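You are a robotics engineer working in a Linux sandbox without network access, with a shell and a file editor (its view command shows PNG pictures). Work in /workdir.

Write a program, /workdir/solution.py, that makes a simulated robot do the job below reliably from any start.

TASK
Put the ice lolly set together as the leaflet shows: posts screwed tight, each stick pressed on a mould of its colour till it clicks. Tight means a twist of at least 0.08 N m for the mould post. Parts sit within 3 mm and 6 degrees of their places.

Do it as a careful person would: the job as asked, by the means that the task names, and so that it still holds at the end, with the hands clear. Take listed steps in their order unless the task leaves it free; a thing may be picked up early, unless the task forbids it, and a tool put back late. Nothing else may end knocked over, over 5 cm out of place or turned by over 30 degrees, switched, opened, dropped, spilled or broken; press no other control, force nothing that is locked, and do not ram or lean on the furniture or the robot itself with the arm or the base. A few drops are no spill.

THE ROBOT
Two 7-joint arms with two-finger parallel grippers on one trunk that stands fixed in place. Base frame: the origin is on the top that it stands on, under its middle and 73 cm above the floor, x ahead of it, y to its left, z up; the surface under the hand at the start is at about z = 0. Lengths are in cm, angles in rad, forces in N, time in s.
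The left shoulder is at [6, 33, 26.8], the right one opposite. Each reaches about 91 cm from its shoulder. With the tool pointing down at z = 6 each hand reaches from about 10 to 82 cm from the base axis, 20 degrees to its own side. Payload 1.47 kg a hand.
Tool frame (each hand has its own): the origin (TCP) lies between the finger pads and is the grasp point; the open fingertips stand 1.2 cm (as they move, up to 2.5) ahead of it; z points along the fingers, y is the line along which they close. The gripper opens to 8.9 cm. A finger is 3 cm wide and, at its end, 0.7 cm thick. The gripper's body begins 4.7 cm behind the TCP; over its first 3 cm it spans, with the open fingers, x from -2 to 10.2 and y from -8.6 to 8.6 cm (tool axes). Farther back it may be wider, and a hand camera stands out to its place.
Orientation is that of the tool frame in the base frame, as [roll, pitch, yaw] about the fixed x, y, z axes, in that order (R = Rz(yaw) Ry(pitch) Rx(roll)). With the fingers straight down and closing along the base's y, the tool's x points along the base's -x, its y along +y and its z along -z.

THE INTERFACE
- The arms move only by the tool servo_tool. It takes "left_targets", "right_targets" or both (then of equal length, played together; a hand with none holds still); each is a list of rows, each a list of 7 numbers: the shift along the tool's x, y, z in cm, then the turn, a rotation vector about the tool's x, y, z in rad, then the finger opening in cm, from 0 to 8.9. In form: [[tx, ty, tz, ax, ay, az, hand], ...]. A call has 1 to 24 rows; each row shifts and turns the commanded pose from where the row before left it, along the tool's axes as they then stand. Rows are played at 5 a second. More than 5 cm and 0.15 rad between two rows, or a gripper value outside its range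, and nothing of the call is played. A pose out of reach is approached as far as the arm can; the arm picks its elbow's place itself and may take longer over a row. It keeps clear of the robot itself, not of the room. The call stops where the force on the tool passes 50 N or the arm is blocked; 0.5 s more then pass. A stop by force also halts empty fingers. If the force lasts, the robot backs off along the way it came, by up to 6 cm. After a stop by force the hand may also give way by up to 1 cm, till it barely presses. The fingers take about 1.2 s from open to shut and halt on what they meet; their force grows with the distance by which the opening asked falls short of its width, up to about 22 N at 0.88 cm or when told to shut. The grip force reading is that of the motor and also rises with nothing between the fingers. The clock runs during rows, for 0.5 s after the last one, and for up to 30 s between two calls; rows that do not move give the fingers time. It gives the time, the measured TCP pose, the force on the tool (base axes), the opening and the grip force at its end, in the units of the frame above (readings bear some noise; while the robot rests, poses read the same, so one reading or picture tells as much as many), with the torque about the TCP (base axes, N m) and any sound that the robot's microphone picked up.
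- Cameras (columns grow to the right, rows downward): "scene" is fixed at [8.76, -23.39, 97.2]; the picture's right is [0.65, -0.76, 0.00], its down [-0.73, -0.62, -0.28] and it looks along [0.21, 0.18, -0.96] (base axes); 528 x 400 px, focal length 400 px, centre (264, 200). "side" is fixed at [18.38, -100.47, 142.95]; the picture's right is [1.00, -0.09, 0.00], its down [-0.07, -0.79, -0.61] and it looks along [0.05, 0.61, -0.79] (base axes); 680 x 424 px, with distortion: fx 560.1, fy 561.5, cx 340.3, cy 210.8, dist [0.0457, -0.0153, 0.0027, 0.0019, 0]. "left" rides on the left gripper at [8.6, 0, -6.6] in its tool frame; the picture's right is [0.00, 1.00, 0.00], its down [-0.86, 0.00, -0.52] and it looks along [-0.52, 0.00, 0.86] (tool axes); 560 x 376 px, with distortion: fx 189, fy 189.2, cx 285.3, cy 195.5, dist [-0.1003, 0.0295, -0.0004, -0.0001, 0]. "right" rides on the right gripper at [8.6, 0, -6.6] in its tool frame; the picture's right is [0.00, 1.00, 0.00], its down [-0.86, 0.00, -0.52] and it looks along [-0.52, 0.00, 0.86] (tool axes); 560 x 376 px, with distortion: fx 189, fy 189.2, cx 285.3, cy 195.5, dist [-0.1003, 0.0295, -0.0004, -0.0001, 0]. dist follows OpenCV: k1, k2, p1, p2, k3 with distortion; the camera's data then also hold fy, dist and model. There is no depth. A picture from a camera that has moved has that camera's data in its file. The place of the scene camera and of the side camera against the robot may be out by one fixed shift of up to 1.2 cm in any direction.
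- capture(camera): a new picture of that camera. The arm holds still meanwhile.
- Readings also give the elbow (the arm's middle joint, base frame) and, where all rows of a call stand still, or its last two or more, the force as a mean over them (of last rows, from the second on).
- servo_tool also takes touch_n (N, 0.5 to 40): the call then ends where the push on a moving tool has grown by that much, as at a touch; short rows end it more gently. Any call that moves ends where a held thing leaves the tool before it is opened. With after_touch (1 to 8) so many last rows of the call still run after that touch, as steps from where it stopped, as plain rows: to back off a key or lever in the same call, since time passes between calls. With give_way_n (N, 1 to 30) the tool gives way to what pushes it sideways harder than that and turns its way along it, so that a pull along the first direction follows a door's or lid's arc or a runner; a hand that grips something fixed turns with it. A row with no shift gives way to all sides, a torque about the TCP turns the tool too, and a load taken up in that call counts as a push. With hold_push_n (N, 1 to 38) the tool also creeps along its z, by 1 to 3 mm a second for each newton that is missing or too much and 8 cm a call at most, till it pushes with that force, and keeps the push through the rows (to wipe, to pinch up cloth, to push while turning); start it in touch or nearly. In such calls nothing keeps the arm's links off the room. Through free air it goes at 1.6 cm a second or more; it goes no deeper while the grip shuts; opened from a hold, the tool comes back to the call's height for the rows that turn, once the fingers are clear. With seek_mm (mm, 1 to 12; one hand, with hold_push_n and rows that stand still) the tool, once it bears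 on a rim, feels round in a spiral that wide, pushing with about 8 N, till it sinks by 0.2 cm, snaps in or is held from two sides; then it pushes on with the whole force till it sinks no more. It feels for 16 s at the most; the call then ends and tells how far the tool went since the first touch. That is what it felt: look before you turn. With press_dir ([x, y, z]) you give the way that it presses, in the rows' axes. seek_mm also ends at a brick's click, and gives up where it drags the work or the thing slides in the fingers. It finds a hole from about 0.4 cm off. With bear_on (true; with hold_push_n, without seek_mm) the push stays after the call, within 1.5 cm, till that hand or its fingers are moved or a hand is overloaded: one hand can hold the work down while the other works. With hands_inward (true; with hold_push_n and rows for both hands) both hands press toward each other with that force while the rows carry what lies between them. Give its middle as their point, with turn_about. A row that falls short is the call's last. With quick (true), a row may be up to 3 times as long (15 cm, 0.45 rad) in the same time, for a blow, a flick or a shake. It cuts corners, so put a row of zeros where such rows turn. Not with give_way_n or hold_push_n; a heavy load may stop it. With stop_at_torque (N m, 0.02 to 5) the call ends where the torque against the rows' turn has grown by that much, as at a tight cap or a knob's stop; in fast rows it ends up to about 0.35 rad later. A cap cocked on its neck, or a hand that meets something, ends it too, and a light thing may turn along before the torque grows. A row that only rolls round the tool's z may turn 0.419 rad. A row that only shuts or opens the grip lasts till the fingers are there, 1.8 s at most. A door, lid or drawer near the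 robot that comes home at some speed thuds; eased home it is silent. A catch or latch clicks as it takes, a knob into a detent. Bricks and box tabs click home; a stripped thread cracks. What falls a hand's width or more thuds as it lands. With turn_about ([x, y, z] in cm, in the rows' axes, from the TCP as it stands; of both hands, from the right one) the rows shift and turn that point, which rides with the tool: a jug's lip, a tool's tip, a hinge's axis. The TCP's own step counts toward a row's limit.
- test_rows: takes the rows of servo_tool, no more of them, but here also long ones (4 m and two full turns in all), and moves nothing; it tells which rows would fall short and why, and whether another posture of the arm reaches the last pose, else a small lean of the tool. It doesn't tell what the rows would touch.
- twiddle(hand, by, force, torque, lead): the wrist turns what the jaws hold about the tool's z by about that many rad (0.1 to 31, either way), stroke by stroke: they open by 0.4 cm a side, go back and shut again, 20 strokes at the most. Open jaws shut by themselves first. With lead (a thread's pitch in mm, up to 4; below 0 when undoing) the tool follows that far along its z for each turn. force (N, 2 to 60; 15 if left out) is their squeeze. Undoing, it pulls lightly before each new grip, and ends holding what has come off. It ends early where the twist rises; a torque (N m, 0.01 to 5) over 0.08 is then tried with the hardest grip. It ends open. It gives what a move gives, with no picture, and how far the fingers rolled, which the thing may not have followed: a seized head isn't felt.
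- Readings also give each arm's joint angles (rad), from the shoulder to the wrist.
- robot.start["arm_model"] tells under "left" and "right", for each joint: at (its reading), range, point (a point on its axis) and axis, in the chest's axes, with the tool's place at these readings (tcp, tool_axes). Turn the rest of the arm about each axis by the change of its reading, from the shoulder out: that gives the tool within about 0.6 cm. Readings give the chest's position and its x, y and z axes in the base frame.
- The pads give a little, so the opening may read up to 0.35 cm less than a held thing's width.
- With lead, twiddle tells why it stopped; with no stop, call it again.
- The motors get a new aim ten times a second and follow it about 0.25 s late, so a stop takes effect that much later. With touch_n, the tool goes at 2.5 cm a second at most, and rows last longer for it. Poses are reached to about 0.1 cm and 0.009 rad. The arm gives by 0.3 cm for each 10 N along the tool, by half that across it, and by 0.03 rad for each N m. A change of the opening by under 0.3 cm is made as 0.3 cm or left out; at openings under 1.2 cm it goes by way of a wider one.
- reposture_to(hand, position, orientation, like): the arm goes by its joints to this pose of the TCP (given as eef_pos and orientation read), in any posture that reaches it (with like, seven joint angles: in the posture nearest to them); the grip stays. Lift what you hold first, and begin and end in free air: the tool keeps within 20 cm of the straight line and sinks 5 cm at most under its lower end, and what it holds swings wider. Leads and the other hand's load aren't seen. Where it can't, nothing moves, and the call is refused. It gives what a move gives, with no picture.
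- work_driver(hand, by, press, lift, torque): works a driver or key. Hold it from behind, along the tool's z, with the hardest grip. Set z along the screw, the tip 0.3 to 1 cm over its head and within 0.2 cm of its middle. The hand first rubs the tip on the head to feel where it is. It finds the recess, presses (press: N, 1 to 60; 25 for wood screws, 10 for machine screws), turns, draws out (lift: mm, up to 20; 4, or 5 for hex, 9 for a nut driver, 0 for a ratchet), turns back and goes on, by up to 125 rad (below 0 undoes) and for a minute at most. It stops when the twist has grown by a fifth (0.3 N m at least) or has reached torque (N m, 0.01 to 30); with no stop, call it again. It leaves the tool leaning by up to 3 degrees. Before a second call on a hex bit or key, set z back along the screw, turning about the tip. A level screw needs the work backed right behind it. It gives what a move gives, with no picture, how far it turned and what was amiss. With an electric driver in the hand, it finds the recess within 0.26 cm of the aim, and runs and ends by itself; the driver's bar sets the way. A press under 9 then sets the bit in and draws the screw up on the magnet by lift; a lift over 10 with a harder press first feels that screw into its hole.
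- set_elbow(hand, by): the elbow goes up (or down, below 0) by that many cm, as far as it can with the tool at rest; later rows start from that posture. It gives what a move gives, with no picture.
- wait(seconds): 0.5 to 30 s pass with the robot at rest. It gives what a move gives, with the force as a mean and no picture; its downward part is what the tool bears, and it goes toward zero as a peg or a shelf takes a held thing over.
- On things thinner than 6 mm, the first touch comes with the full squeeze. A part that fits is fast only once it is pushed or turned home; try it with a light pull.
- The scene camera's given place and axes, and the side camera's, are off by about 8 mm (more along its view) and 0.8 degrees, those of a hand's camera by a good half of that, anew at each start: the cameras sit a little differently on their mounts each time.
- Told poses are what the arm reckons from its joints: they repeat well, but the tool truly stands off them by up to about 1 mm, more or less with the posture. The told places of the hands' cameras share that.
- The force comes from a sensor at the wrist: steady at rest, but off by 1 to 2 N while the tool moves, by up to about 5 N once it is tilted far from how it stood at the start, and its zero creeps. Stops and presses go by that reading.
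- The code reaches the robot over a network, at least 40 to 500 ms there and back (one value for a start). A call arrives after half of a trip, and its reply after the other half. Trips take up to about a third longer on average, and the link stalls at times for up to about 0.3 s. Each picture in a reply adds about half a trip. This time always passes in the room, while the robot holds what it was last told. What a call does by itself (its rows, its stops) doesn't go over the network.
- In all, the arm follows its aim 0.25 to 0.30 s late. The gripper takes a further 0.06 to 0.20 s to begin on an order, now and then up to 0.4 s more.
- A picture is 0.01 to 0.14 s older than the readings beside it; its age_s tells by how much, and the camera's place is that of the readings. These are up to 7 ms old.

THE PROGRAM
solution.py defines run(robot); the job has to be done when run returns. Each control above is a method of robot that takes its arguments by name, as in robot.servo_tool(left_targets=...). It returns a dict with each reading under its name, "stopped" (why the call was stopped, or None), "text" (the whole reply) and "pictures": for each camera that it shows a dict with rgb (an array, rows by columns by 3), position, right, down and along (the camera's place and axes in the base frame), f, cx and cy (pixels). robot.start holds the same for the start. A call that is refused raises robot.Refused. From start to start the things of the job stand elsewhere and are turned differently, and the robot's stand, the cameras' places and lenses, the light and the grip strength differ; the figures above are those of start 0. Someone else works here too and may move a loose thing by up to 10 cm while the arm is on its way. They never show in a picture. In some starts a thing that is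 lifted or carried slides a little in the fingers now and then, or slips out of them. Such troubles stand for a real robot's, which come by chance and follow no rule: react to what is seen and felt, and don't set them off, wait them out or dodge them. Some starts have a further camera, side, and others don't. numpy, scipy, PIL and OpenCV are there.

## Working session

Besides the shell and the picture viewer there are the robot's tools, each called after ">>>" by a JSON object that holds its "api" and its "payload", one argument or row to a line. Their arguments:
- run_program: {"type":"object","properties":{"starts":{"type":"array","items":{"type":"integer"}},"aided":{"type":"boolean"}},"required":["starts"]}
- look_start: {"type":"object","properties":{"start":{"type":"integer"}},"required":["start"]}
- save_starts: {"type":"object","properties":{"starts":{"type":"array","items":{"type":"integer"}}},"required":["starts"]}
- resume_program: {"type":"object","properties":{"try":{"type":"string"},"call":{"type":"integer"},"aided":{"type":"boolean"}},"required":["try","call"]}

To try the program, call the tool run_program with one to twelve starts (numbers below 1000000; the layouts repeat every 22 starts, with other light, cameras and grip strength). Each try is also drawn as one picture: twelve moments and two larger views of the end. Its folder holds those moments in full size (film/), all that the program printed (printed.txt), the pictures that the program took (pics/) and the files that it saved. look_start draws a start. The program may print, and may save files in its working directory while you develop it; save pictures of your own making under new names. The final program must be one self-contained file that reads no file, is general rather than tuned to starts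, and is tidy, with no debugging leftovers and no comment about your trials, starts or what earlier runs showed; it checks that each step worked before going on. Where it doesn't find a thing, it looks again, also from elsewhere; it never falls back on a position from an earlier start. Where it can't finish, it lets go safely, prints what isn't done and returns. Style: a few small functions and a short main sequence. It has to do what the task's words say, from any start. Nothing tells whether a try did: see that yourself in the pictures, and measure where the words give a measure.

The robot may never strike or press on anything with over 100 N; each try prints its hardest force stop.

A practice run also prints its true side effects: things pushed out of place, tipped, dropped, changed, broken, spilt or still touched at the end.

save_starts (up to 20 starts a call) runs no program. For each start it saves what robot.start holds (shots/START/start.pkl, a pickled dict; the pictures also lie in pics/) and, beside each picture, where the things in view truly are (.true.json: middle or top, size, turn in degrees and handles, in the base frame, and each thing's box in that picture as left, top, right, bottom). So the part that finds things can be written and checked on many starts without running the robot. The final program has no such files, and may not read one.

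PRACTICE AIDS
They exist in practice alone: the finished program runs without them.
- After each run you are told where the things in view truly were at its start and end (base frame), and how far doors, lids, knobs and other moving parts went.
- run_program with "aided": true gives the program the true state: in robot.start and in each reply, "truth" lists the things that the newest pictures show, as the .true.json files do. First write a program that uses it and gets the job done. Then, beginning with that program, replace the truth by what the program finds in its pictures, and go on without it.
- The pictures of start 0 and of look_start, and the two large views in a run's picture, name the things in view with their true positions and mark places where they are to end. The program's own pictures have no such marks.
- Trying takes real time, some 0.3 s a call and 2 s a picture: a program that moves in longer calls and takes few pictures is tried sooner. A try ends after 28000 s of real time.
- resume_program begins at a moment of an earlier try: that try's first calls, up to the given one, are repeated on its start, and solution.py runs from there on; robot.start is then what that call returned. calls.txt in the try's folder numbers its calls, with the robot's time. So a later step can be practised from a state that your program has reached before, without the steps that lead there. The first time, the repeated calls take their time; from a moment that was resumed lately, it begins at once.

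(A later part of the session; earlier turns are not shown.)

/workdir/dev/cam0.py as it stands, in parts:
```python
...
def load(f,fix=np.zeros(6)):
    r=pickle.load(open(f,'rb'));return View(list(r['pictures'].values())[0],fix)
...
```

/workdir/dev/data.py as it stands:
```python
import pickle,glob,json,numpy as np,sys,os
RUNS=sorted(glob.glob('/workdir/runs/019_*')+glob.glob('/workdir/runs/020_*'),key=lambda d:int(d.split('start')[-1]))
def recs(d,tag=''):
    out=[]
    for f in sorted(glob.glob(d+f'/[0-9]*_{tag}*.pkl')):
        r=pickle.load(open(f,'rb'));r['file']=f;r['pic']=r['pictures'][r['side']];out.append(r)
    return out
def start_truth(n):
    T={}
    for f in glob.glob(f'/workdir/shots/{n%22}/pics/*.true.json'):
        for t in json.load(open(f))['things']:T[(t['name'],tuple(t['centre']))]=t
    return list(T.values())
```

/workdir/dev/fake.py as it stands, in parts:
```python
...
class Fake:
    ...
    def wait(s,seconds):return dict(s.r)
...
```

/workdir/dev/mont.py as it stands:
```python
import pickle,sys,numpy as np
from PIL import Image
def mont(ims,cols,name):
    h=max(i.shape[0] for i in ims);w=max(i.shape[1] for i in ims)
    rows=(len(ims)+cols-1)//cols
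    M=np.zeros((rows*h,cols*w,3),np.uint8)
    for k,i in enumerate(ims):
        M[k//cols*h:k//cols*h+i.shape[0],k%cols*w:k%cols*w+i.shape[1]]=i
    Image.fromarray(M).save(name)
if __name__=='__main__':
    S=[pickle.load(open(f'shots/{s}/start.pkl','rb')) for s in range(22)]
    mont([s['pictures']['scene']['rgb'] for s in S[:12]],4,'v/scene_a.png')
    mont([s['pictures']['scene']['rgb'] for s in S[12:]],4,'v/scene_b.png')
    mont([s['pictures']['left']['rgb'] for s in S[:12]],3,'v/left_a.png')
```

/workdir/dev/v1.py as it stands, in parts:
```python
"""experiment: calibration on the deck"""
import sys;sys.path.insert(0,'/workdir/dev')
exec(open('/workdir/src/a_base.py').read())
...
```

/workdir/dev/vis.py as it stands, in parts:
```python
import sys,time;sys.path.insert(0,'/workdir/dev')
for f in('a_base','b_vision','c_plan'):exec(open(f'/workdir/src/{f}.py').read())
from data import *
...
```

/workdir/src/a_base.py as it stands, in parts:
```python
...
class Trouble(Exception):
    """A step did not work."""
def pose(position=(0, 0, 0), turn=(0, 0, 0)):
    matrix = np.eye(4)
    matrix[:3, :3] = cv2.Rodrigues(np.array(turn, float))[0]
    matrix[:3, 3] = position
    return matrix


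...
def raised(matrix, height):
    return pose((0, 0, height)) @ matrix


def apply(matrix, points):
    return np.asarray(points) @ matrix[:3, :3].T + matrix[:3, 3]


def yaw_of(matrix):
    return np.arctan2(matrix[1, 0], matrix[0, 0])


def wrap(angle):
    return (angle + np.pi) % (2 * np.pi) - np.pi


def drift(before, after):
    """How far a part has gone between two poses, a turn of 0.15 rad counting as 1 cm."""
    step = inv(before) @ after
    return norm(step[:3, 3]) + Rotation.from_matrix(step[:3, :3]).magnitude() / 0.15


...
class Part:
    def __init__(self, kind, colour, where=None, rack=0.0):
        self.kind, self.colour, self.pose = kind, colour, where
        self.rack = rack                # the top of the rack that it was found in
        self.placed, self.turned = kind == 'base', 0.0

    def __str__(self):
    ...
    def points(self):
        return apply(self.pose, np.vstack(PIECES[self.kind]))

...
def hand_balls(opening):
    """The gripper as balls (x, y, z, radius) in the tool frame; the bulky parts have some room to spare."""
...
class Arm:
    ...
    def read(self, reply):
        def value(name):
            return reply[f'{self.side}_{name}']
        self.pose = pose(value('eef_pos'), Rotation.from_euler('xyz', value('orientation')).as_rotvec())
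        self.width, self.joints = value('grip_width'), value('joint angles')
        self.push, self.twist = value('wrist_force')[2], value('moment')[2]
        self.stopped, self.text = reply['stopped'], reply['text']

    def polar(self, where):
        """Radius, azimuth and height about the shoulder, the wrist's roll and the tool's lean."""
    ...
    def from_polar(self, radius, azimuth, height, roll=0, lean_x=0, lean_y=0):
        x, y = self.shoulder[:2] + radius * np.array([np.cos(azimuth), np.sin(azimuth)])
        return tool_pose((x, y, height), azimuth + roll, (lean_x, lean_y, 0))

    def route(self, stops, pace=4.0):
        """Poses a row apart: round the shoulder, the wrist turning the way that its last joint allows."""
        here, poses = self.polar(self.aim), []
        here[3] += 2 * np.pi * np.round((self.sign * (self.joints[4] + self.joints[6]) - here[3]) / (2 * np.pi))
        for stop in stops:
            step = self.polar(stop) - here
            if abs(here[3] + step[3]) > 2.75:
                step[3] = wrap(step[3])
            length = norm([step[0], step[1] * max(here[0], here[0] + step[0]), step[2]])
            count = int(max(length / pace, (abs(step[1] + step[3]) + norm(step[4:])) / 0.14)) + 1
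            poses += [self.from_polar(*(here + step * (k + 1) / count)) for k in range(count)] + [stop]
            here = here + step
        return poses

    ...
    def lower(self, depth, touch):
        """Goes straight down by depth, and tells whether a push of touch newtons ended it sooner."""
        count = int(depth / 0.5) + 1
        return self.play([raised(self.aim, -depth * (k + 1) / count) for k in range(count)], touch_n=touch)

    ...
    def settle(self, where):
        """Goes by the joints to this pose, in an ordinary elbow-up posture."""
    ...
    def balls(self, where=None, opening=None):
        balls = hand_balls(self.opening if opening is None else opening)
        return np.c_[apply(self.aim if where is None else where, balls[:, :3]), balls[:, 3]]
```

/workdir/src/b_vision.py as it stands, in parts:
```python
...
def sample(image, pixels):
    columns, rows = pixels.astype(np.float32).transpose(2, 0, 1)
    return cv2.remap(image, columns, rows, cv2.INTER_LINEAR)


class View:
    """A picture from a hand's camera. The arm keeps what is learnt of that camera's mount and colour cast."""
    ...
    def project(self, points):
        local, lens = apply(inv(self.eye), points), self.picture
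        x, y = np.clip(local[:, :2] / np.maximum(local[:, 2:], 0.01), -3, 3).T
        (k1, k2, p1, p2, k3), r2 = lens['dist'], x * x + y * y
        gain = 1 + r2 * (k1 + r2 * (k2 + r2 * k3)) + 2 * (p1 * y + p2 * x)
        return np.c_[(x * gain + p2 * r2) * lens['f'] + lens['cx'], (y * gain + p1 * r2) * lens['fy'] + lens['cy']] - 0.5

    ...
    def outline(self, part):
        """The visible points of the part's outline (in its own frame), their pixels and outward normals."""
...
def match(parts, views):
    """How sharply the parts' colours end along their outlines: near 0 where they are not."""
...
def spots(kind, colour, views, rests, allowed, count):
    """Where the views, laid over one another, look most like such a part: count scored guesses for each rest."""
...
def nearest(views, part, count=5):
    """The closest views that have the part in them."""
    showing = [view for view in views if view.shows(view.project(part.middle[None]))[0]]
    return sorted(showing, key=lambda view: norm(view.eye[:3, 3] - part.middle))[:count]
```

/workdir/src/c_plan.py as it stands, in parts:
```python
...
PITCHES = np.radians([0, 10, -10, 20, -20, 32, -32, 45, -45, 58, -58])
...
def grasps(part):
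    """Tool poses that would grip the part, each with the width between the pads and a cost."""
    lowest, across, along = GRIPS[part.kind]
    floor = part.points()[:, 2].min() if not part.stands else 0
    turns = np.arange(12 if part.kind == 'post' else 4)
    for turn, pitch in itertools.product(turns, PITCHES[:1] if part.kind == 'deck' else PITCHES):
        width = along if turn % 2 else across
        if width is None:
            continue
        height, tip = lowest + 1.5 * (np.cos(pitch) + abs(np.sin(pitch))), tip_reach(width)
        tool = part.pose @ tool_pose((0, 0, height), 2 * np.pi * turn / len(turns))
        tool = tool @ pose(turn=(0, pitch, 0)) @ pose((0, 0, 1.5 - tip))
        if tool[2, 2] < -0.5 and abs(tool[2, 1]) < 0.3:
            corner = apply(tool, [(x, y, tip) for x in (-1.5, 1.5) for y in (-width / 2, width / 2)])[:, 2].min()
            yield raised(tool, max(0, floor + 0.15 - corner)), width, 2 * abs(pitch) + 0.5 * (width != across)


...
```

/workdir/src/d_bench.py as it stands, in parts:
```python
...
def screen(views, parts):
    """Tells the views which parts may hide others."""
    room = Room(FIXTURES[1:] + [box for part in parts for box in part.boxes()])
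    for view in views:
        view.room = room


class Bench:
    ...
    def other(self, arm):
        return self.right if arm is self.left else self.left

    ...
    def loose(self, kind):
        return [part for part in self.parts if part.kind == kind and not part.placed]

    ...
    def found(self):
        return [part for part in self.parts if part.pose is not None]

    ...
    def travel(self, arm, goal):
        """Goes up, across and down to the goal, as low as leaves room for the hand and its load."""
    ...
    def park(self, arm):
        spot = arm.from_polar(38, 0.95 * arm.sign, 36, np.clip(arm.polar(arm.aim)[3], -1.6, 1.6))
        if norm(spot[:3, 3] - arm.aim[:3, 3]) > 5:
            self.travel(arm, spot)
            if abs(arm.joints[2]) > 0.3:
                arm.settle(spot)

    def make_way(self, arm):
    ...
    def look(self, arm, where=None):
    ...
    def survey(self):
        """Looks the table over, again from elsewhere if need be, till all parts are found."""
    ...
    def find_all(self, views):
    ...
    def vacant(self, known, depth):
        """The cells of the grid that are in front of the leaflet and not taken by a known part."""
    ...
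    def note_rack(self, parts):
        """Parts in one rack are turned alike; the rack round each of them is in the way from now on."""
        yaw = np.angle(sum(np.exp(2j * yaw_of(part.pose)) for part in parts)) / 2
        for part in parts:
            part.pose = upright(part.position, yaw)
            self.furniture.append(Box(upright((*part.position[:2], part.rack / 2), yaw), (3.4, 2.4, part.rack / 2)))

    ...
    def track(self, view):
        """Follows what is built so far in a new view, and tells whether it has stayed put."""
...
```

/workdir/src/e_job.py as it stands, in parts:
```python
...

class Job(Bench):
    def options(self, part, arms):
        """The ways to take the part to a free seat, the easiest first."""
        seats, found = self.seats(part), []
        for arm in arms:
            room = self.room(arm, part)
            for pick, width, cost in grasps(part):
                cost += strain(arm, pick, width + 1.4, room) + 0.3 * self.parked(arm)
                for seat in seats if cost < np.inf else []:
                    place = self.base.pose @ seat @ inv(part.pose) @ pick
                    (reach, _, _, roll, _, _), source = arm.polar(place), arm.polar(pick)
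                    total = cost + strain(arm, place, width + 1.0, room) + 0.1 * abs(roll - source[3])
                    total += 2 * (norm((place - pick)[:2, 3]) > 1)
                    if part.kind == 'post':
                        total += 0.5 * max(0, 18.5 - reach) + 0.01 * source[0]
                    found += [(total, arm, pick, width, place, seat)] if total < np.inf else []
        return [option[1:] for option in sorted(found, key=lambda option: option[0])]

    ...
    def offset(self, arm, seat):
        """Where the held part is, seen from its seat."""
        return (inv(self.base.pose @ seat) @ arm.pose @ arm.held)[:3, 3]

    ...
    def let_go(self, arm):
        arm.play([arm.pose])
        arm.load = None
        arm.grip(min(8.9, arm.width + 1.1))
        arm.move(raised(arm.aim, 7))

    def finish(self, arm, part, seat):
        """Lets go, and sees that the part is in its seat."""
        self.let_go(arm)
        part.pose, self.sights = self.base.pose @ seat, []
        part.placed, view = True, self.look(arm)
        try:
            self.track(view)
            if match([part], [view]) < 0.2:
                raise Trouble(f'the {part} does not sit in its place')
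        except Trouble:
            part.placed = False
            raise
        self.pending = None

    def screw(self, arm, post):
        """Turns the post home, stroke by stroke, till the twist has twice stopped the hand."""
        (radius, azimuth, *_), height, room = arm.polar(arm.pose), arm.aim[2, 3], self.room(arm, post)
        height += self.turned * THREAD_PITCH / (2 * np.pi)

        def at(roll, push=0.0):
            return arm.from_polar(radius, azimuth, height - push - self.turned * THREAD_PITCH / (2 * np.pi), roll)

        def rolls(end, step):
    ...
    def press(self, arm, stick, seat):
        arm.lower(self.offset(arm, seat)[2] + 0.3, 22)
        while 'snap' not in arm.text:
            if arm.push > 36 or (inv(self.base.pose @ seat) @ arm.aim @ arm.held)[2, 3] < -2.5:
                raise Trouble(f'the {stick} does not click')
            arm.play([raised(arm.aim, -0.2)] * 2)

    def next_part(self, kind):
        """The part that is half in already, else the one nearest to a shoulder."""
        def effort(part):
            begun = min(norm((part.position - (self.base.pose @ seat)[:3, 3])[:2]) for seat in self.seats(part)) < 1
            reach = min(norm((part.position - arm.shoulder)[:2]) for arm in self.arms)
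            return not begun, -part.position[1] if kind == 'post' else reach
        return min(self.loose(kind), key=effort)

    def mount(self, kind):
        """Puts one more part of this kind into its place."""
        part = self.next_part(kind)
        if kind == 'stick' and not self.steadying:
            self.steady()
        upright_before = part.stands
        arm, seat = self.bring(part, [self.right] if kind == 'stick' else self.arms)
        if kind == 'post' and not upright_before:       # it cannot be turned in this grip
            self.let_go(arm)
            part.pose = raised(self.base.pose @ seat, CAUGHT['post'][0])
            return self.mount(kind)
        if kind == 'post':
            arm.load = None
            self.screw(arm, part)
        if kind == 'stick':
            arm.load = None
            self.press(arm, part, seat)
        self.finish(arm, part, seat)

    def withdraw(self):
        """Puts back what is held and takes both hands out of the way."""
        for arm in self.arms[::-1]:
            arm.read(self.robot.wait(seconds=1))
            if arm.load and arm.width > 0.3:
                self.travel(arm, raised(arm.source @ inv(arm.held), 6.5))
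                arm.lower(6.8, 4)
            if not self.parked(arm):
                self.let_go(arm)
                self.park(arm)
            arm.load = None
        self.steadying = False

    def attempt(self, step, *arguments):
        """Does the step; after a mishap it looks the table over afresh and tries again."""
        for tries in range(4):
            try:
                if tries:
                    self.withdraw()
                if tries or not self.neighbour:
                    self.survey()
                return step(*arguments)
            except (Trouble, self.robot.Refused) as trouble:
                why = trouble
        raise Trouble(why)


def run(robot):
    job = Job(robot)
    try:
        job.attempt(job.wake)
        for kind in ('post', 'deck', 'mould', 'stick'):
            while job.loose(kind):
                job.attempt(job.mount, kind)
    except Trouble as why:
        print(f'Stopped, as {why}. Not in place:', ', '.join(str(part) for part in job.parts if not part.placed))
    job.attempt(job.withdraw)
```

```bash
cd /workdir; grep -h pressed runs/020_start{0,3,4,5,8}/log.txt | cut -c1-50 | awk '{print $2,$3}' | paste -sd'|' ; python - <<'E'
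import pickle
for s in range(22):
    st=pickle.load(open(f'shots/{s}/start.pkl','rb'))
    p=st['pictures']['left']
    print(s,st['left_eef_pos'],st['right_eef_pos'],p['rgb'].shape,p['f'],p.get('fy'),p.get('model'),p.get('dist'))
E
```

```text
10.0 -0.02|7.1 -0.02|8.0 0.04|6.3 -0.02|7.9 -0.02|9.3 -0.04|6.5 -0.03|5.9 -0.01|7.6 -0.04|9.2 -0.01|7.7 0.02|7.2 -0.02|9.0 0.02|7.1 -0.04|6.1 0.06|6.2 -0.03|8.0 0.04|5.7 -0.0|7.6 -0.01|5.1 -0.05|7.5 -0.03|7.0 -0.02|24.6 0.56|6.6 -0.02|7.8 0.0|7.6 -0.03|9.4 0.04|9.8 0.0|6.6 -0.02|7.4 0.01
0 [37.65, 10.83, 32.53] [38.86, -25.1, 27.75] (376, 560, 3) 189.0 189.2 radial [-1.003e-01  2.950e-02 -4.000e-04 -1.000e-04  0.000e+00]
1 [36.88, 13.31, 32.45] [54.95, -32.99, 21.6] (376, 560, 3) 189.0 189.2 radial [-1.003e-01  2.950e-02 -4.000e-04 -1.000e-04  0.000e+00]
2 [43.41, 15.91, 26.6] [39.94, -23.35, 27.26] (376, 560, 3) 189.0 189.2 radial [-1.003e-01  2.950e-02 -4.000e-04 -1.000e-04  0.000e+00]
3 [46.03, -4.28, 21.25] [40.69, -47.09, 30.09] (376, 560, 3) 189.0 189.2 radial [-1.003e-01  2.950e-02 -4.000e-04 -1.000e-04  0.000e+00]
4 [38.03, 9.21, 31.08] [37.41, -27.24, 31.1] (376, 560, 3) 189.0 189.2 radial [-1.003e-01  2.950e-02 -4.000e-04 -1.000e-04  0.000e+00]
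5 [46.25, -1.7, 26.27] [6.86, -73.05, 34.32] (376, 560, 3) 189.0 189.2 radial [-1.003e-01  2.950e-02 -4.000e-04 -1.000e-04  0.000e+00]
6 [38.46, -7.15, 34.22] [6.8, -73.06, 28.11] (376, 560, 3) 189.0 189.2 radial [-1.003e-01  2.950e-02 -4.000e-04 -1.000e-04  0.000e+00]
7 [45.89, -5.73, 25.17] [6.91, -73.09, 31.68] (376, 560, 3) 189.0 189.2 radial [-1.003e-01  2.950e-02 -4.000e-04 -1.000e-04  0.000e+00]
8 [49.43, -7.03, 21.25] [6.86, -73.07, 25.95] (376, 560, 3) 189.0 189.2 radial [-1.003e-01  2.950e-02 -4.000e-04 -1.000e-04  0.000e+00]
9 [39.07, -3.08, 27.57] [44.38, -43.65, 23.98] (376, 560, 3) 189.0 189.2 radial [-1.003e-01  2.950e-02 -4.000e-04 -1.000e-04  0.000e+00]
10 [45.48, -8.59, 24.06] [6.85, -72.99, 24.62] (376, 560, 3) 189.0 189.2 radial [-1.003e-01  2.950e-02 -4.000e-04 -1.000e-04  0.000e+00]
11 [37.81, 10.21, 31.12] [45.34, -22.35, 27.5] (376, 560, 3) 189.0 189.2 radial [-1.003e-01  2.950e-02 -4.000e-04 -1.000e-04  0.000e+00]
12 [38.98, -3.59, 31.91] [6.82, -73.05, 29.91] (376, 560, 3) 189.0 189.2 radial [-1.003e-01  2.950e-02 -4.000e-04 -1.000e-04  0.000e+00]
13 [46.27, -0.93, 24.6] [35.21, -45.84, 32.4] (376, 560, 3) 189.0 189.2 radial [-1.003e-01  2.950e-02 -4.000e-04 -1.000e-04  0.000e+00]
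14 [43.8, 14.9, 23.58] [42.06, -19.32, 24.51] (376, 560, 3) 189.0 189.2 radial [-1.003e-01  2.950e-02 -4.000e-04 -1.000e-04  0.000e+00]
15 [46.21, -2.42, 27.31] [48.08, -45.14, 29.89] (376, 560, 3) 189.0 189.2 radial [-1.003e-01  2.950e-02 -4.000e-04 -1.000e-04  0.000e+00]
16 [46.21, 2.41, 28.69] [42.16, -48.26, 29.23] (376, 560, 3) 189.0 189.2 radial [-1.003e-01  2.950e-02 -4.000e-04 -1.000e-04  0.000e+00]
17 [36.56, 14.0, 34.04] [54.93, -33.05, 21.58] (376, 560, 3) 189.0 189.2 radial [-1.003e-01  2.950e-02 -4.000e-04 -1.000e-04  0.000e+00]
18 [46.29, 0.69, 28.67] [43.12, -48.82, 32.18] (376, 560, 3) 189.0 189.2 radial [-1.003e-01  2.950e-02 -4.000e-04 -1.000e-04  0.000e+00]
19 [43.99, 14.32, 24.65] [52.55, -29.94, 24.04] (376, 560, 3) 189.0 189.2 radial [-1.003e-01  2.950e-02 -4.000e-04 -1.000e-04  0.000e+00]
20 [46.71, 22.91, 25.04] [54.96, -33.0, 25.04] (376, 560, 3) 189.0 189.2 radial [-1.003e-01  2.950e-02 -4.000e-04 -1.000e-04  0.000e+00]
21 [46.21, -1.66, 24.85] [39.64, -38.47, 30.55] (376, 560, 3) 189.0 189.2 radial [-1.003e-01  2.950e-02 -4.000e-04 -1.000e-04  0.000e+00]
```

```bash
cd /workdir; grep -B8 -A4 "pressed 24.6" runs/020_start*/log.txt | cut -c1-220; grep -c HEARD runs/020_start{0,3,4,5,8}/log.txt; grep -h HEARD runs/020_*/log.txt | awk '{$1="";$2="";print}' | sort | uniq -c
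```

```text
runs/020_start5/log.txt-   gripped 0.79 -0.1 [0.02, -0.06, 0.11]
runs/020_start5/log.txt-   in hand 0.79 shift [0.02, 0.05, 0.02] tilt 1
runs/020_start5/log.txt-   HEARD 642.5 heard: snap
runs/020_start5/log.txt-   pressed 7.0 -0.02 ['heard: snap'] [0.986, -0.387, -0.433, 2.69, -0.23, 0.824, 2.512]
runs/020_start5/log.txt-t t: 647.6 orange stick
runs/020_start5/log.txt-plan orange stick right cost 0.32 width 0.8 [24.97, -0.81, 9.63, -0.7, 0.0, -0.0] [28.57, 0.69, 13.03, -2.45, 0.0, -0.0] 38
runs/020_start5/log.txt-   gripped 0.79 -0.2 [-0.03, -0.02, 0.15]
runs/020_start5/log.txt-   in hand 0.79 shift [0.1, 0.09, 0.03] tilt 0
runs/020_start5/log.txt:   pressed 24.6 0.56 [] [0.775, -0.497, -0.084, 2.782, -0.079, 0.857, 2.52]
runs/020_start5/log.txt-   HEARD 685.0 heard: snap
runs/020_start5/log.txt-t t: 686.7 yellow stick
runs/020_start5/log.txt-plan yellow stick right cost 0.14 width 0.8 [29.2, -0.65, 9.63, 2.29, 0.0, -0.0] [24.67, 0.54, 13.03, 0.84, 0.0, -0.0] 65
runs/020_start5/log.txt-   gripped 0.79 0.0 [0.01, -0.03, 0.01]
runs/020_start0/log.txt:6
runs/020_start3/log.txt:6
runs/020_start4/log.txt:6
runs/020_start5/log.txt:6
runs/020_start8/log.txt:6
     35   heard: snap
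```

```bash
cd /workdir; python - <<'E'
import re
def sub(f,a,b,n=1):
    s=open(f).read(); assert s.count(a)>=1,(f,a); open(f,'w').write(s.replace(a,b) if n==0 else s.replace(a,b,n))
A,B,C,D,E=[f'src/{x}.py' for x in('a_base','b_vision','c_plan','d_bench','e_job')]
sub(A,"""        self.placed, self.turned = kind == 'base', 0.0
""","""        self.placed = kind == 'base'
""")
sub(A,"""    def route(self, stops, pace=4.0):""","""    def parking(self):
        return self.from_polar(38, 0.95 * self.sign, 36, np.clip(self.polar(self.aim)[3], -1.6, 1.6))

    @property
    def parked(self):
        return norm((self.parking() - self.aim)[:3, 3]) < 5

    def route(self, stops, pace=4.0):""")
sub(C,"""    for turn, pitch in itertools.product(turns, PITCHES[:1] if part.kind == 'deck' else PITCHES):""",
"""    straight = part.kind == 'deck' or (part.kind == 'post' and part.stands)
    for turn, pitch in itertools.product(turns, PITCHES[:1] if straight else PITCHES):""")
sub(D,"""        spot = arm.from_polar(38, 0.95 * arm.sign, 36, np.clip(arm.polar(arm.aim)[3], -1.6, 1.6))
        if norm(spot[:3, 3] - arm.aim[:3, 3]) > 5:
            self.travel(arm, spot)
            if abs(arm.joints[2]) > 0.3:
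                arm.settle(spot)
""","""        if not arm.parked:
            self.travel(arm, arm.parking())
        if abs(arm.joints[2]) > 0.3:
            arm.settle(arm.parking())
""")
sub(D,"""        yaw = np.angle(sum(np.exp(2j * yaw_of(part.pose)) for part in parts)) / 2
""","""        yaw = np.angle(sum(np.exp(2j * yaw_of(part.pose)) for part in parts)) / 2
""")
sub(E,"0.3 * self.parked(arm)","0.3 * arm.parked")
s=open(E).read()
s=s.replace("""class Job(Bench):
    def options""","""class Job(Bench):
    lost = True         # whether the table has to be looked over before going on
    turned = 0.0        # how far the post in hand is screwed on

    def options""")
i=s.index("    def finish(self");j=s.index("    def screw(self")
s=s[:i]+'''    def finish(self, arm, part, seat):
        """Lets go and looks. A post's twist and a stick's click have told already; the rest must be seen in place."""
        part.pose, part.placed, self.sights = self.base.pose @ seat, True, []
        self.let_go(arm)
        view = self.look(arm)
        self.track(view)
        if part.kind in ('deck', 'mould') and match([part], [view]) < 0.2:
            part.placed = False
            raise Trouble(f'the {part} does not sit in its place')

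'''+s[j:]
s=s.replace("arm.push > 36","arm.push > 42")
i=s.index("    def withdraw(self")
s=s[:i]+'''    def withdraw(self):
        """Puts back what is held and takes both hands out of the way."""
        for arm in self.arms[::-1]:
            arm.read(self.robot.wait(seconds=1))
            if arm.load and arm.width > 0.3:
                self.travel(arm, raised(arm.source @ inv(arm.held), 6.5))
                arm.lower(6.8, 4)
            if arm.pose[2, 3] < 21:
                self.let_go(arm)
            arm.load = None
            self.park(arm)
        self.steadying = False

    def attempt(self, step, *arguments):
        """Does the step; after a mishap it looks the table over afresh and tries again."""
        for _ in range(4):
            try:
                if self.lost:
                    self.withdraw()
                    self.survey()
                    self.lost = False
                return step(*arguments)
            except (Trouble, self.robot.Refused) as trouble:
                self.lost, why = True, trouble
        raise Trouble(why)


def run(robot):
    job = Job(robot)
    try:
        for kind in ('post', 'deck', 'mould', 'stick'):
            while job.loose(kind):
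                job.attempt(job.mount, kind)
    except Trouble as why:
        print(f'Stopped, as {why}. Not in place:', ', '.join(str(part) for part in job.parts if not part.placed))
    try:
        job.withdraw()
    except (Trouble, robot.Refused) as why:
        print(f'The hands are not parked, as {why}.')
'''
s=s.replace('''        part = self.next_part(kind)
        if kind == 'stick' and not self.steadying:''','''        if not self.loose(kind):
            return
        part = self.next_part(kind)
        if kind == 'stick' and not self.steadying:''')
open(E,'w').write(s)
E
cat > dev/shim.py <<'E'


# ==== development shim
import pickle, time, traceback
NAMES={'base':'mould base','deck':'mould deck','post':'mould post','mould':'lolly mould','stick':'lolly stick'}
HALF={'base':.95,'deck':.2,'post':3.7,'mould':4.2,'stick':5.1}
DEV={'n':0,'t':0,'truth':None,'job':None}
def log(*a):
    with open('log.txt','a') as f: print(*[np.round(x,2).tolist() if isinstance(x,(np.ndarray,float)) else x for x in a],file=f)
def patch(owner,name):
    def deco(f):
        old=getattr(owner,name) if owner else globals()[name]
        new=lambda *a,**k:f(old,*a,**k)
        setattr(owner,name,new) if owner else globals().__setitem__(name,new)
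    return deco
def err(part):
    ts=[t for t in DEV['truth'] or [] if t['name']==NAMES[part.kind]]
    if not ts or part.pose is None:return ''
    mid=apply(part.pose,(0,0,HALF[part.kind]));t=min(ts,key=lambda t:norm(mid-t['centre']))
    e=np.r_[mid-t['centre'],0 if part.kind=='post' else np.degrees(wrap(2*(yaw_of(part.pose)-np.radians(t['yaw'])))/2),t['tilt']]
    return ('BIG ' if norm(e[:3])>.25 or abs(e[3])>2.5 else 'e ')+str(np.round(e,2).tolist())
class Proxy:
    def __init__(s,r):s._r=r
    def __getattr__(s,n):
        f=getattr(s._r,n)
        if n in('start','Refused') or not callable(f):return f
        def g(*a,**k):
            try:r=f(*a,**k)
            except s._r.Refused as e:
                log('   REFUSED',n,str(e)[:150]);raise
            DEV['t']=r.get('t',DEV['t'])
            if n=='capture':DEV['truth']=r.get('truth')
            if n=='test_rows':
                if 'fall short' in r['text']:log('   TEST',r['text'][:160].replace('\n',' '))
            elif n!='capture':
                for l in r['text'].split('\n'):
                    if 'heard' in l:log('   HEARD',r['t'],l)
                if n in('set_elbow','reposture_to'):log('   ',n,k['hand'],r[k['hand']+'_joint angles'])
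                if 'out of reach' in r['text'] or r['stopped'] and not any(w in r['text'] for w in('was asked','amount asked','it sank')):log('   STOP',r['t'],n,r['stopped'] or 'reach')
            return r
        return g
@patch(Trouble,'__init__')
def _(old,s,*a):
    log('   TROUBLE',DEV['t'],*a,[f.name for f in traceback.extract_stack()[:-2] if f.name not in('_','<lambda>')][-4:]);Exception.__init__(s,*a)
@patch(Bench,'look')
def _(old,s,arm,where=None):
    v=old(s,arm,where);tag=[f.name for f in traceback.extract_stack() if f.name not in('_','<lambda>','<listcomp>')][-1]
    pickle.dump(dict(pic=v.picture,side=arm.side,tool=arm.pose,width=arm.width,mount=arm.mount,white=arm.white,truth=DEV['truth'],tag=tag,
        parts=[(p.kind,p.colour,p.pose,p.placed,p.rack) for p in s.parts],hands=s.other(arm).balls() if s.steadying else None,
        index=s.parts.index(DEV['part']) if DEV.get('part') else None),open(f"{DEV['n']:03d}_{tag}.pkl",'wb'));DEV['n']+=1
    return v
@patch(Bench,'survey')
def _(old,s):
    t=time.process_time();old(s);log('survey',DEV['t'],'cpu',time.process_time()-t,'pic',DEV['n'])
    for p in s.parts:
        if not p.placed or p is s.base:log('     ',str(p),p.middle,round(np.degrees(yaw_of(p.pose))),'' if p.stands else 'LIES')
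@patch(None,'fit')
def _(old,parts,views,*a,**k):
    b=parts[0].pose;q=old(parts,views,*a,**k);tag=[f.name for f in traceback.extract_stack() if f.name not in('_','<lambda>')][-1]
    if tag in('approach','regard','calibrate') or tag=='track' and k['reaches'][0]==3:log('   fit',tag,DEV['n']-1,'q',float(q),'d',float(drift(b,parts[0].pose)),err(parts[0]))
    return q
@patch(Job,'mount')
def _(old,s,kind):
    log('t',DEV['t'],kind);return old(s,kind)
@patch(Job,'plan')
def _(old,s,part,arms):
    DEV['part']=part;r=old(s,part,arms);arm,pick,width,seat=r
    log('  plan',str(part),arm.side,width,arm.polar(pick),arm.polar(s.base.pose@seat@inv(part.pose)@pick));return r
@patch(Job,'take')
def _(old,s,*a):
    r=old(s,*a);DEV['seat']=r[1];log('   gripped',r[0].width);return r
@patch(Arm,'lower')
def _(old,s,d,t):
    r=old(s,d,t)
    if s.held is not None and s.opening==0:log('   lower',float(d),r,DEV['job'].offset(s,DEV['seat']),s.push)
    return r
@patch(Arm,'seek')
def _(old,s):
    old(s);log('   SEEK',DEV['job'].offset(s,DEV['seat']),(s.stopped or '')[:70])
@patch(Job,'screw')
def _(old,s,arm,post):
    old(s,arm,post);log('   screwed',float(s.turned))
@patch(Job,'press')
def _(old,s,arm,stick,seat):
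    old(s,arm,stick,seat);log('   pressed',s.offset(arm,seat),arm.push)
@patch(Job,'steady')
def _(old,s):
    old(s);log('   steady',s.left.polar(s.left.pose),s.left.push,s.left.joints)
@patch(Job,'__init__')
def _(old,s,robot):
    old(s,robot);DEV['job']=s
@patch(None,'run')
def _(old,robot):
    try:old(Proxy(robot))
    except Exception:
        log(traceback.format_exc());raise
    log('END',DEV['t'],'cpu',time.process_time(),[str(p) for p in DEV['job'].parts if not p.placed])
E
cat > dev/build.sh <<'E'
#!/bin/bash
# usage: build.sh [extra files appended after the program]
cd /workdir; cat src/a_base.py src/b_vision.py src/c_plan.py src/d_bench.py src/e_job.py "$@" > solution.py; python -m py_compile solution.py && wc -l solution.py
E
chmod +x dev/build.sh; dev/build.sh dev/shim.py; python -m pyflakes solution.py 2>&1 | head
```

```text
1126 solution.py
python3.13: No module named pyflakes
```

```bash
cd /workdir; cat > dev/vis.py <<'E'
import sys,time;sys.path.insert(0,'/workdir/dev')
for f in('a_base','b_vision','c_plan','d_bench','e_job'):exec(compile(open(f'/workdir/src/{f}.py').read(),f,'exec'))
from data import *
from mont import mont
np.set_printoptions(precision=2,suppress=True,linewidth=200)
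NAMES={'base':'mould base','deck':'mould deck','post':'mould post','mould':'lolly mould','stick':'lolly stick'}
HALF={'base':.95,'deck':.2,'post':3.7,'mould':4.2,'stick':5.1}
class R0:
    def __init__(s,n):s.start=pickle.load(open(f'/workdir/shots/{n%22}/start.pkl','rb'));s.start.setdefault('stopped',None)
def mkview(r,arm):
    b=hand_balls(min(r['width'],8.9))[:-2];b=np.c_[apply(r['tool'],b[:,:3]),b[:,3]]
    if r.get('hands') is not None:b=np.vstack([b,r['hands']])
    v=View(arm,r['pic'],b);v.r=r;return v
def err(part,truth):
    mid=apply(part.pose,(0,0,HALF[part.kind]));t=min([t for t in truth if t['name']==NAMES[part.kind]],key=lambda t:norm(mid-t['centre']))
    return np.r_[mid-t['centre'],0 if part.kind=='post' else np.degrees(wrap(2*(yaw_of(part.pose)-np.radians(t['yaw'])))/2)]
def draw(v,parts,sc=4,size=50,shade=None):
    p=parts[0];c=v.project(p.points()).mean(0).round().astype(int);x0,y0=np.clip(c-size,0,[560-2*size,376-2*size])
    im=v.picture['rgb'] if shade is None else np.repeat((v.map(p.colour).clip(0,1)*255).astype(np.uint8)[...,None],3,2)
    im=(255*(im[y0:y0+2*size,x0:x0+2*size]/255.)**.7).astype(np.uint8);im=cv2.resize(im,None,fx=sc,fy=sc,interpolation=cv2.INTER_CUBIC)
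    for p in parts:
        for q in v.outline(p)[1]:cv2.circle(im,tuple(((q-[x0,y0]+.5)*sc).astype(int).tolist()),1,(0,255,255),-1)
    return im
def load(f):
    """a view and the parts from a picture saved by the shim"""
    r=pickle.load(open(f,'rb'));job=Job(R0(0));arm=getattr(job,r['side']);arm.mount,arm.white=r['mount'],r['white']
    for p,(k,c,T,pl,rack) in zip(job.parts,r['parts']):p.pose,p.placed,p.rack=T,pl,rack
    v=mkview(r,arm);screen([v],job.found());return v,job,None if r['index'] is None else job.parts[r['index']]
E
cat > dev/w1.py <<'E'
from vis import *
for d in RUNS[int(sys.argv[1])::2]:
    n=int(d.split('start')[-1]);job=Job(R0(n));truth=start_truth(n);t0=time.time()
    Q={s:[r for r in recs(d,'survey')+recs(d,'calib') if r['side']==s] for s in('left','right')};ALL=[]
    def look(arm,where=None):
        if not Q[arm.side]:raise RuntimeError('no more')
        v=mkview(Q[arm.side].pop(0),arm);screen([v],job.found());ALL.append(v);return v
    job.look=look;job.make_way=lambda arm:None
    _fa=job.find_all
    def fa(views):
        try:_fa(views)
        except Trouble as e:print('  trouble',e);raise
    job.find_all=fa
    def report(tag):
        E=[(str(p),p.stands,err(p,truth)) for p in job.found()]
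        print(n,tag,len(E),'t',round(time.time()-t0,1),'max',np.max([abs(e) for *_,e in E],0),[(s,st,e) for s,st,e in E if norm(e[:3])>.6 or not st])
    try:job.survey()
    except RuntimeError:pass
    report('full')
    for p in job.parts[1:]:p.pose=None
    t0=time.time()
    try:job.find_all(ALL[:4])
    except Trouble:pass
    report('wide')
E
(python dev/w1.py 0 > /tmp/a0 2>&1 & python dev/w1.py 1 > /tmp/a1 2>&1; wait); cat /tmp/a0 /tmp/a1
```

```text
0 full 16 t 6.1 max [0.18 0.44 0.05 3.83] []
0 wide 16 t 2.9 max [0.19 0.21 0.04 2.93] []
2 full 16 t 5.5 max [0.16 0.36 0.04 2.06] []
2 wide 16 t 3.1 max [0.28 0.24 0.05 1.13] []
4 full 16 t 5.9 max [0.12 0.25 0.04 3.38] []
4 wide 16 t 3.1 max [0.17 0.32 0.04 1.75] []
7 full 16 t 5.7 max [15.6  11.77  2.86  2.9 ] [('orange mould', np.True_, array([-0.6 ,  0.19,  0.  , -2.9 ])), ('grey post', np.False_, array([ 15.6 , -11.77,  -2.86,   0.  ]))]
7 wide 16 t 3.3 max [14.31  2.67  2.83  3.33] [('grey post', np.False_, array([14.31,  2.67, -2.83,  0.  ]))]
10 full 16 t 6.1 max [ 8.69 17.14  2.94  4.91] [('grey post', np.False_, array([  8.69, -17.14,  -2.94,   0.  ]))]
10 wide 16 t 2.9 max [8.04 0.39 2.68 4.59] [('grey post', np.False_, array([ 8.04, -0.39, -2.68,  0.  ]))]
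13 full 16 t 5.6 max [0.21 0.29 0.05 3.09] []
13 wide 16 t 2.8 max [0.26 0.21 0.04 3.28] []
17 full 16 t 5.1 max [0.18 0.2  0.04 3.45] []
17 wide 16 t 2.8 max [0.14 0.25 0.03 1.42] []
1 full 16 t 5.4 max [0.22 0.42 0.05 2.97] []
1 wide 16 t 2.8 max [0.29 0.21 0.04 1.57] []
3 full 16 t 5.2 max [0.2  0.27 0.04 4.27] []
3 wide 16 t 3.0 max [0.23 0.29 0.05 2.73] []
5 full 16 t 5.2 max [7.66 6.97 2.89 5.56] [('grey post', np.False_, array([ 7.66,  6.97, -2.89,  0.  ]))]
5 wide 16 t 3.0 max [7.97 5.63 2.74 2.75] [('grey post', np.False_, array([ 7.97, -5.63, -2.74,  0.  ]))]
8 full 16 t 5.4 max [0.32 0.12 0.03 4.46] []
8 wide 16 t 3.0 max [0.19 0.17 0.05 1.83] []
12 full 16 t 5.4 max [0.38 0.15 0.03 4.54] []
12 wide 16 t 2.9 max [12.1   2.05  2.71  2.1 ] [('grey post', np.False_, array([12.1 ,  2.05, -2.71,  0.  ]))]
14 full 16 t 5.5 max [0.13 0.23 0.05 2.84] []
14 wide 16 t 3.0 max [0.14 0.14 0.04 1.93] []
20 full 1 t 0.6 max [0.07 0.14 0.05 0.54] []
Traceback (most recent call last):
  File "/workdir/dev/w1.py", line 22, in <module>
    try:job.find_all(ALL[:4])
        ~~~~~~~~~~~~^^^^^^^^^
  File "/workdir/dev/w1.py", line 11, in fa
    try:_fa(views)
        ~~~^^^^^^^
  File "d_bench", line 154, in find_all
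  File "d_bench", line 212, in find_set
  File "d_bench", line 169, in vacant
TypeError: 'NoneType' object is not subscriptable
```

```bash
cd /workdir; ls runs/020_start20 | head -20 | paste -sd' '; tail -3 runs/020_start20/printed.txt | cut -c1-300; cat > dev/w2.py <<'E'
from vis import *
def surveyed(d):
    n=int(d.split('start')[-1]);job=Job(R0(n))
    Q={s:[r for r in recs(d,'survey')+recs(d,'calib') if r['side']==s] for s in('left','right')};ALL=[]
    def look(arm,where=None):
        if not Q[arm.side]:raise RuntimeError('no more')
        v=mkview(Q[arm.side].pop(0),arm);screen([v],job.found());ALL.append(v);return v
    job.look=look;job.make_way=lambda arm:None
    try:job.survey()
    except RuntimeError:print('FAILED',n)
    return job,ALL,start_truth(n)
if __name__=='__main__':
  ims=[]
  for d in RUNS:
    n=int(d.split('start')[-1])
    if n not in(5,7,10,12):continue
    job,V,truth=surveyed(d);known=job.parts[:-2];screen(V,known);out=[]
    for sc,g in spots('post','grey',V,RESTS['post'],job.vacant(known,14),5):
        q=fit([g],nearest(V,g),RESTING if g.stands else LOOSE,reaches=(5,3,2));out.append(f"{'S' if g.stands else 'L'}{sc:.2f}/{q:.2f}/e{norm(err(g,truth)[:2]):.1f}")
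    print(n,' '.join(out))
    t=min([t for t in truth if t['name']=='mould post'],key=lambda t:t['centre'][1]);p=Part('post','grey',pose(np.array(t['centre'])*[1,1,0]))
    print('   true',t['centre'],job.centre,[round(float(match([p],[v])),2) for v in nearest(V,p)])
    bad=[q for q in job.parts[-2:] if not q.stands]
    for x in [p,(bad or [p])[0]]:
      for v in nearest(V,x,2):ims+=[draw(v,[x],2,44),draw(v,[x],2,44,1)]
  mont(ims,8,'v/a.png')
E
python dev/w2.py
```

```text
000_survey.pkl 001_survey.pkl 002_survey.pkl 003_survey.pkl 004_calib.pkl 005_calib.pkl 006_calib.pkl 007_calib.pkl 008_calib.pkl 009_calib.pkl 010_calib.pkl 011_calib.pkl 012_pre_post.pkl 013_over_post.pkl 014_done_post.pkl 015_pre_post.pkl 016_over_post.pkl 017_done_post.pkl 018_pre_deck.pkl 019_lifted_deck.pkl
  File "solution.py", line 583, in mishap
    raise Trouble('still holding')
<run_path>.Trouble: still holding
5 S0.82/1.00/e0.0 S0.46/0.24/e22.3 S0.45/0.45/e9.5 S0.42/0.33/e49.8 S0.42/0.14/e55.7 L0.64/0.61/e11.7 L0.61/0.58/e10.0 L0.60/0.72/e10.4 L0.58/0.59/e14.2 L0.53/0.64/e8.5 L0.65/0.50/e11.0 L0.62/0.60/e13.2 L0.57/0.65/e9.2 L0.54/0.59/e15.3 L0.52/0.59/e8.3
   true [38.8, -45.8, 3.7] [ 41.33 -19.57   2.  ] [0.37, 0.27, 0.35, 0.57, 0.45]
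7 S0.76/0.75/e0.3 S0.51/0.61/e0.1 S0.39/0.23/e11.3 S0.38/0.11/e51.6 S0.37/0.21/e16.7 L0.45/0.68/e19.5 L0.43/0.42/e19.5 L0.41/0.34/e18.9 L0.41/0.68/e36.1 L0.38/0.62/e32.9 L0.47/0.49/e19.4 L0.42/0.70/e36.1 L0.41/0.66/e19.5 L0.41/0.27/e19.0 L0.37/0.59/e31.9
   true [38.8, -42.4, 3.7] [ 41.5  -23.41   2.01] [0.28, 0.57, 0.24, 0.51, 0.42]
10 S0.80/1.05/e0.1 S0.56/0.37/e7.6 S0.54/0.66/e0.1 S0.45/0.18/e14.2 S0.44/0.38/e14.1 L0.71/0.66/e18.9 L0.63/0.61/e21.8 L0.59/0.58/e15.7 L0.56/0.61/e8.3 L0.49/0.62/e9.4 L0.68/0.69/e19.2 L0.62/0.67/e16.8 L0.60/0.70/e21.9 L0.55/0.60/e8.2 L0.52/0.61/e9.2
   true [35.6, -56.0, 3.7] [ 37.2  -35.91   2.01] [0.52, 0.49, 0.53, 0.47, 0.45]
12 S0.77/0.99/e0.0 S0.64/0.77/e0.1 S0.45/0.29/e12.1 S0.44/0.35/e8.6 S0.44/0.18/e55.0 L0.69/0.65/e15.0 L0.62/0.62/e17.8 L0.58/0.72/e9.5 L0.57/0.64/e12.7 L0.54/0.66/e8.7 L0.68/0.59/e13.5 L0.67/0.68/e15.9 L0.58/0.68/e8.9 L0.57/0.63/e18.5 L0.53/0.61/e8.7
   true [41.6, -46.2, 3.7] [ 41.47 -29.19   2.  ] [0.51, 0.78, 0.64, 0.55, 0.55]
```

View /workdir/v/a.png

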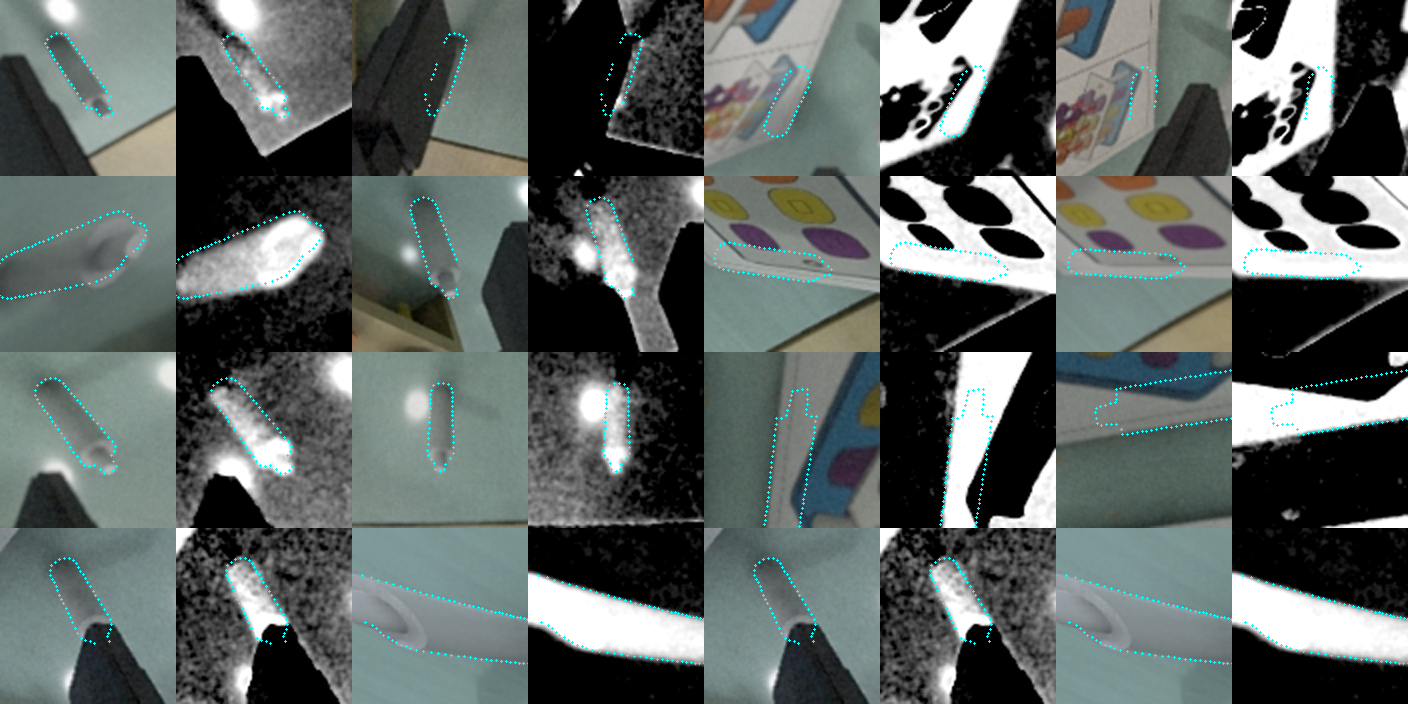

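```bash
cd /workdir; cat > dev/w3.py <<'E'
from w2 import *
C={}
for d in RUNS:
    n=int(d.split('start')[-1])
    if n==20:continue
    job,V,truth=surveyed(d)
    for v in V:v.maps={}
    C[n]=([(v.r,v.arm.side) for v in V],{a.side:(a.mount,a.white) for a in job.arms},[(p.kind,p.colour,p.pose,p.placed,p.rack) for p in job.parts],job.centre,truth)
    for t in sorted([t for t in truth if t['name']=='mould post'],key=lambda t:t['centre'][1]):
      p=Part('post','grey',pose(np.array(t['centre'])*[1,1,0]));screen(V,job.parts[:-2])
      for v in nearest(V[:4],p,1):
        _,px,nr=v.outline(p)
        if len(px)<5:continue
        o=np.median(sample(v.rgb/v.arm.white,(px+4*nr)[None])[0],0);i=np.median(sample(v.rgb/v.arm.white,v.project(apply(p.pose,[(0,0,z) for z in np.linspace(1,6,9)]))[None])[0],0)
        print(n,'out',o,'g-r %.3f lin %.3f'%(o[1]-o[0],o[1]**2.2-o[0]**2.2),'in',i,'g-r %.3f lin %.3f'%(i[1]-i[0],i[1]**2.2-i[0]**2.2))
pickle.dump(C,open('/tmp/surveys.pkl','wb'))
E
python dev/w3.py
cat > dev/w4.py <<'E'
from w2 import *
d=[d for d in RUNS if d.endswith('start20')][0]
_fit=fit
import vis
def f2(parts,views,*a,**k):
    q=_fit(parts,views,*a,**k)
    if parts[0].kind=='deck':print('fit',len(views),round(q,2),err(parts[0],start_truth(20)),k.get('calibrate') and k['calibrate'].mount)
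    return q
vis.fit=f2
job,V,truth=surveyed(d)
E
python dev/w4.py
```

```text
0 out [0.53 0.65 0.62] g-r 0.115 lin 0.134 in [0.75 0.77 0.77] g-r 0.023 lin 0.037
0 out [0.32 0.4  0.39] g-r 0.085 lin 0.054 in [0.52 0.55 0.55] g-r 0.023 lin 0.024
1 out [0.49 0.61 0.57] g-r 0.120 lin 0.130 in [0.84 0.85 0.84] g-r 0.005 lin 0.009
1 out [0.36 0.45 0.43] g-r 0.093 lin 0.070 in [0.64 0.66 0.66] g-r 0.023 lin 0.030
2 out [0.5  0.62 0.58] g-r 0.124 lin 0.136 in [0.84 0.85 0.84] g-r 0.010 lin 0.018
2 out [0.38 0.49 0.46] g-r 0.110 lin 0.088 in [0.47 0.51 0.51] g-r 0.042 lin 0.039
3 out [0.52 0.64 0.6 ] g-r 0.115 lin 0.132 in [0.73 0.75 0.73] g-r 0.022 lin 0.033
3 out [0.56 0.68 0.65] g-r 0.122 lin 0.152 in [0.71 0.74 0.73] g-r 0.027 lin 0.041
4 out [0.56 0.7  0.65] g-r 0.135 lin 0.170 in [0.95 0.96 0.96] g-r 0.016 lin 0.033
4 out [0.26 0.35 0.33] g-r 0.084 lin 0.044 in [0.48 0.5  0.51] g-r 0.027 lin 0.026
5 out [0.46 0.56 0.53] g-r 0.106 lin 0.104 in [0.79 0.8  0.79] g-r 0.006 lin 0.010
5 out [0.5  0.61 0.57] g-r 0.116 lin 0.127 in [0.74 0.76 0.75] g-r 0.015 lin 0.023
7 out [0.42 0.53 0.5 ] g-r 0.110 lin 0.098 in [0.75 0.76 0.76] g-r 0.015 lin 0.023
7 out [0.66 0.81 0.75] g-r 0.150 lin 0.226 in [0.93 0.96 0.95] g-r 0.030 lin 0.061
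8 out [0.62 0.77 0.71] g-r 0.141 lin 0.201 in [1.13 1.11 1.1 ] g-r -0.018 lin -0.045
8 out [0.73 0.88 0.81] g-r 0.148 lin 0.252 in [0.91 0.92 0.91] g-r 0.012 lin 0.025
10 out [0.65 0.79 0.75] g-r 0.149 lin 0.221 in [0.74 0.77 0.75] g-r 0.028 lin 0.044
10 out [0.62 0.75 0.69] g-r 0.125 lin 0.174 in [0.89 0.9  0.88] g-r 0.012 lin 0.023
12 out [0.6  0.73 0.68] g-r 0.131 lin 0.178 in [1.25 1.23 1.22] g-r -0.012 lin -0.034
12 out [0.72 0.87 0.79] g-r 0.144 lin 0.242 in [1.04 1.04 1.02] g-r 0.002 lin 0.004
13 out [0.4  0.51 0.47] g-r 0.102 lin 0.087 in [0.76 0.79 0.76] g-r 0.026 lin 0.042
13 out [0.54 0.65 0.6 ] g-r 0.109 lin 0.129 in [0.89 0.91 0.89] g-r 0.020 lin 0.038
14 out [0.44 0.54 0.51] g-r 0.098 lin 0.091 in [0.71 0.71 0.71] g-r 0.001 lin 0.002
14 out [0.38 0.48 0.46] g-r 0.097 lin 0.078 in [0.45 0.48 0.49] g-r 0.036 lin 0.032
17 out [0.55 0.68 0.64] g-r 0.130 lin 0.160 in [0.99 0.99 0.97] g-r -0.001 lin -0.002
17 out [0.44 0.54 0.51] g-r 0.105 lin 0.097 in [0.59 0.63 0.64] g-r 0.033 lin 0.040
fit 4 0.27 [-0.36  0.46 -0.    0.38] None
fit 4 0.2 [ 4.16  0.21 -0.   -0.15] None
fit 2 0.07 [-49.63 -82.94  -0.     8.53] None
fit 5 0.39 [-0.04  0.16 -0.01  0.51] None
fit 2 0.07 [-49.63 -82.95  -0.     8.52] None
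fit 5 0.2 [ 4.06 -0.04 -0.    0.68] None
fit 4 0.75 [ 0.07  0.14 -0.05  0.54] None
FAILED 20
```

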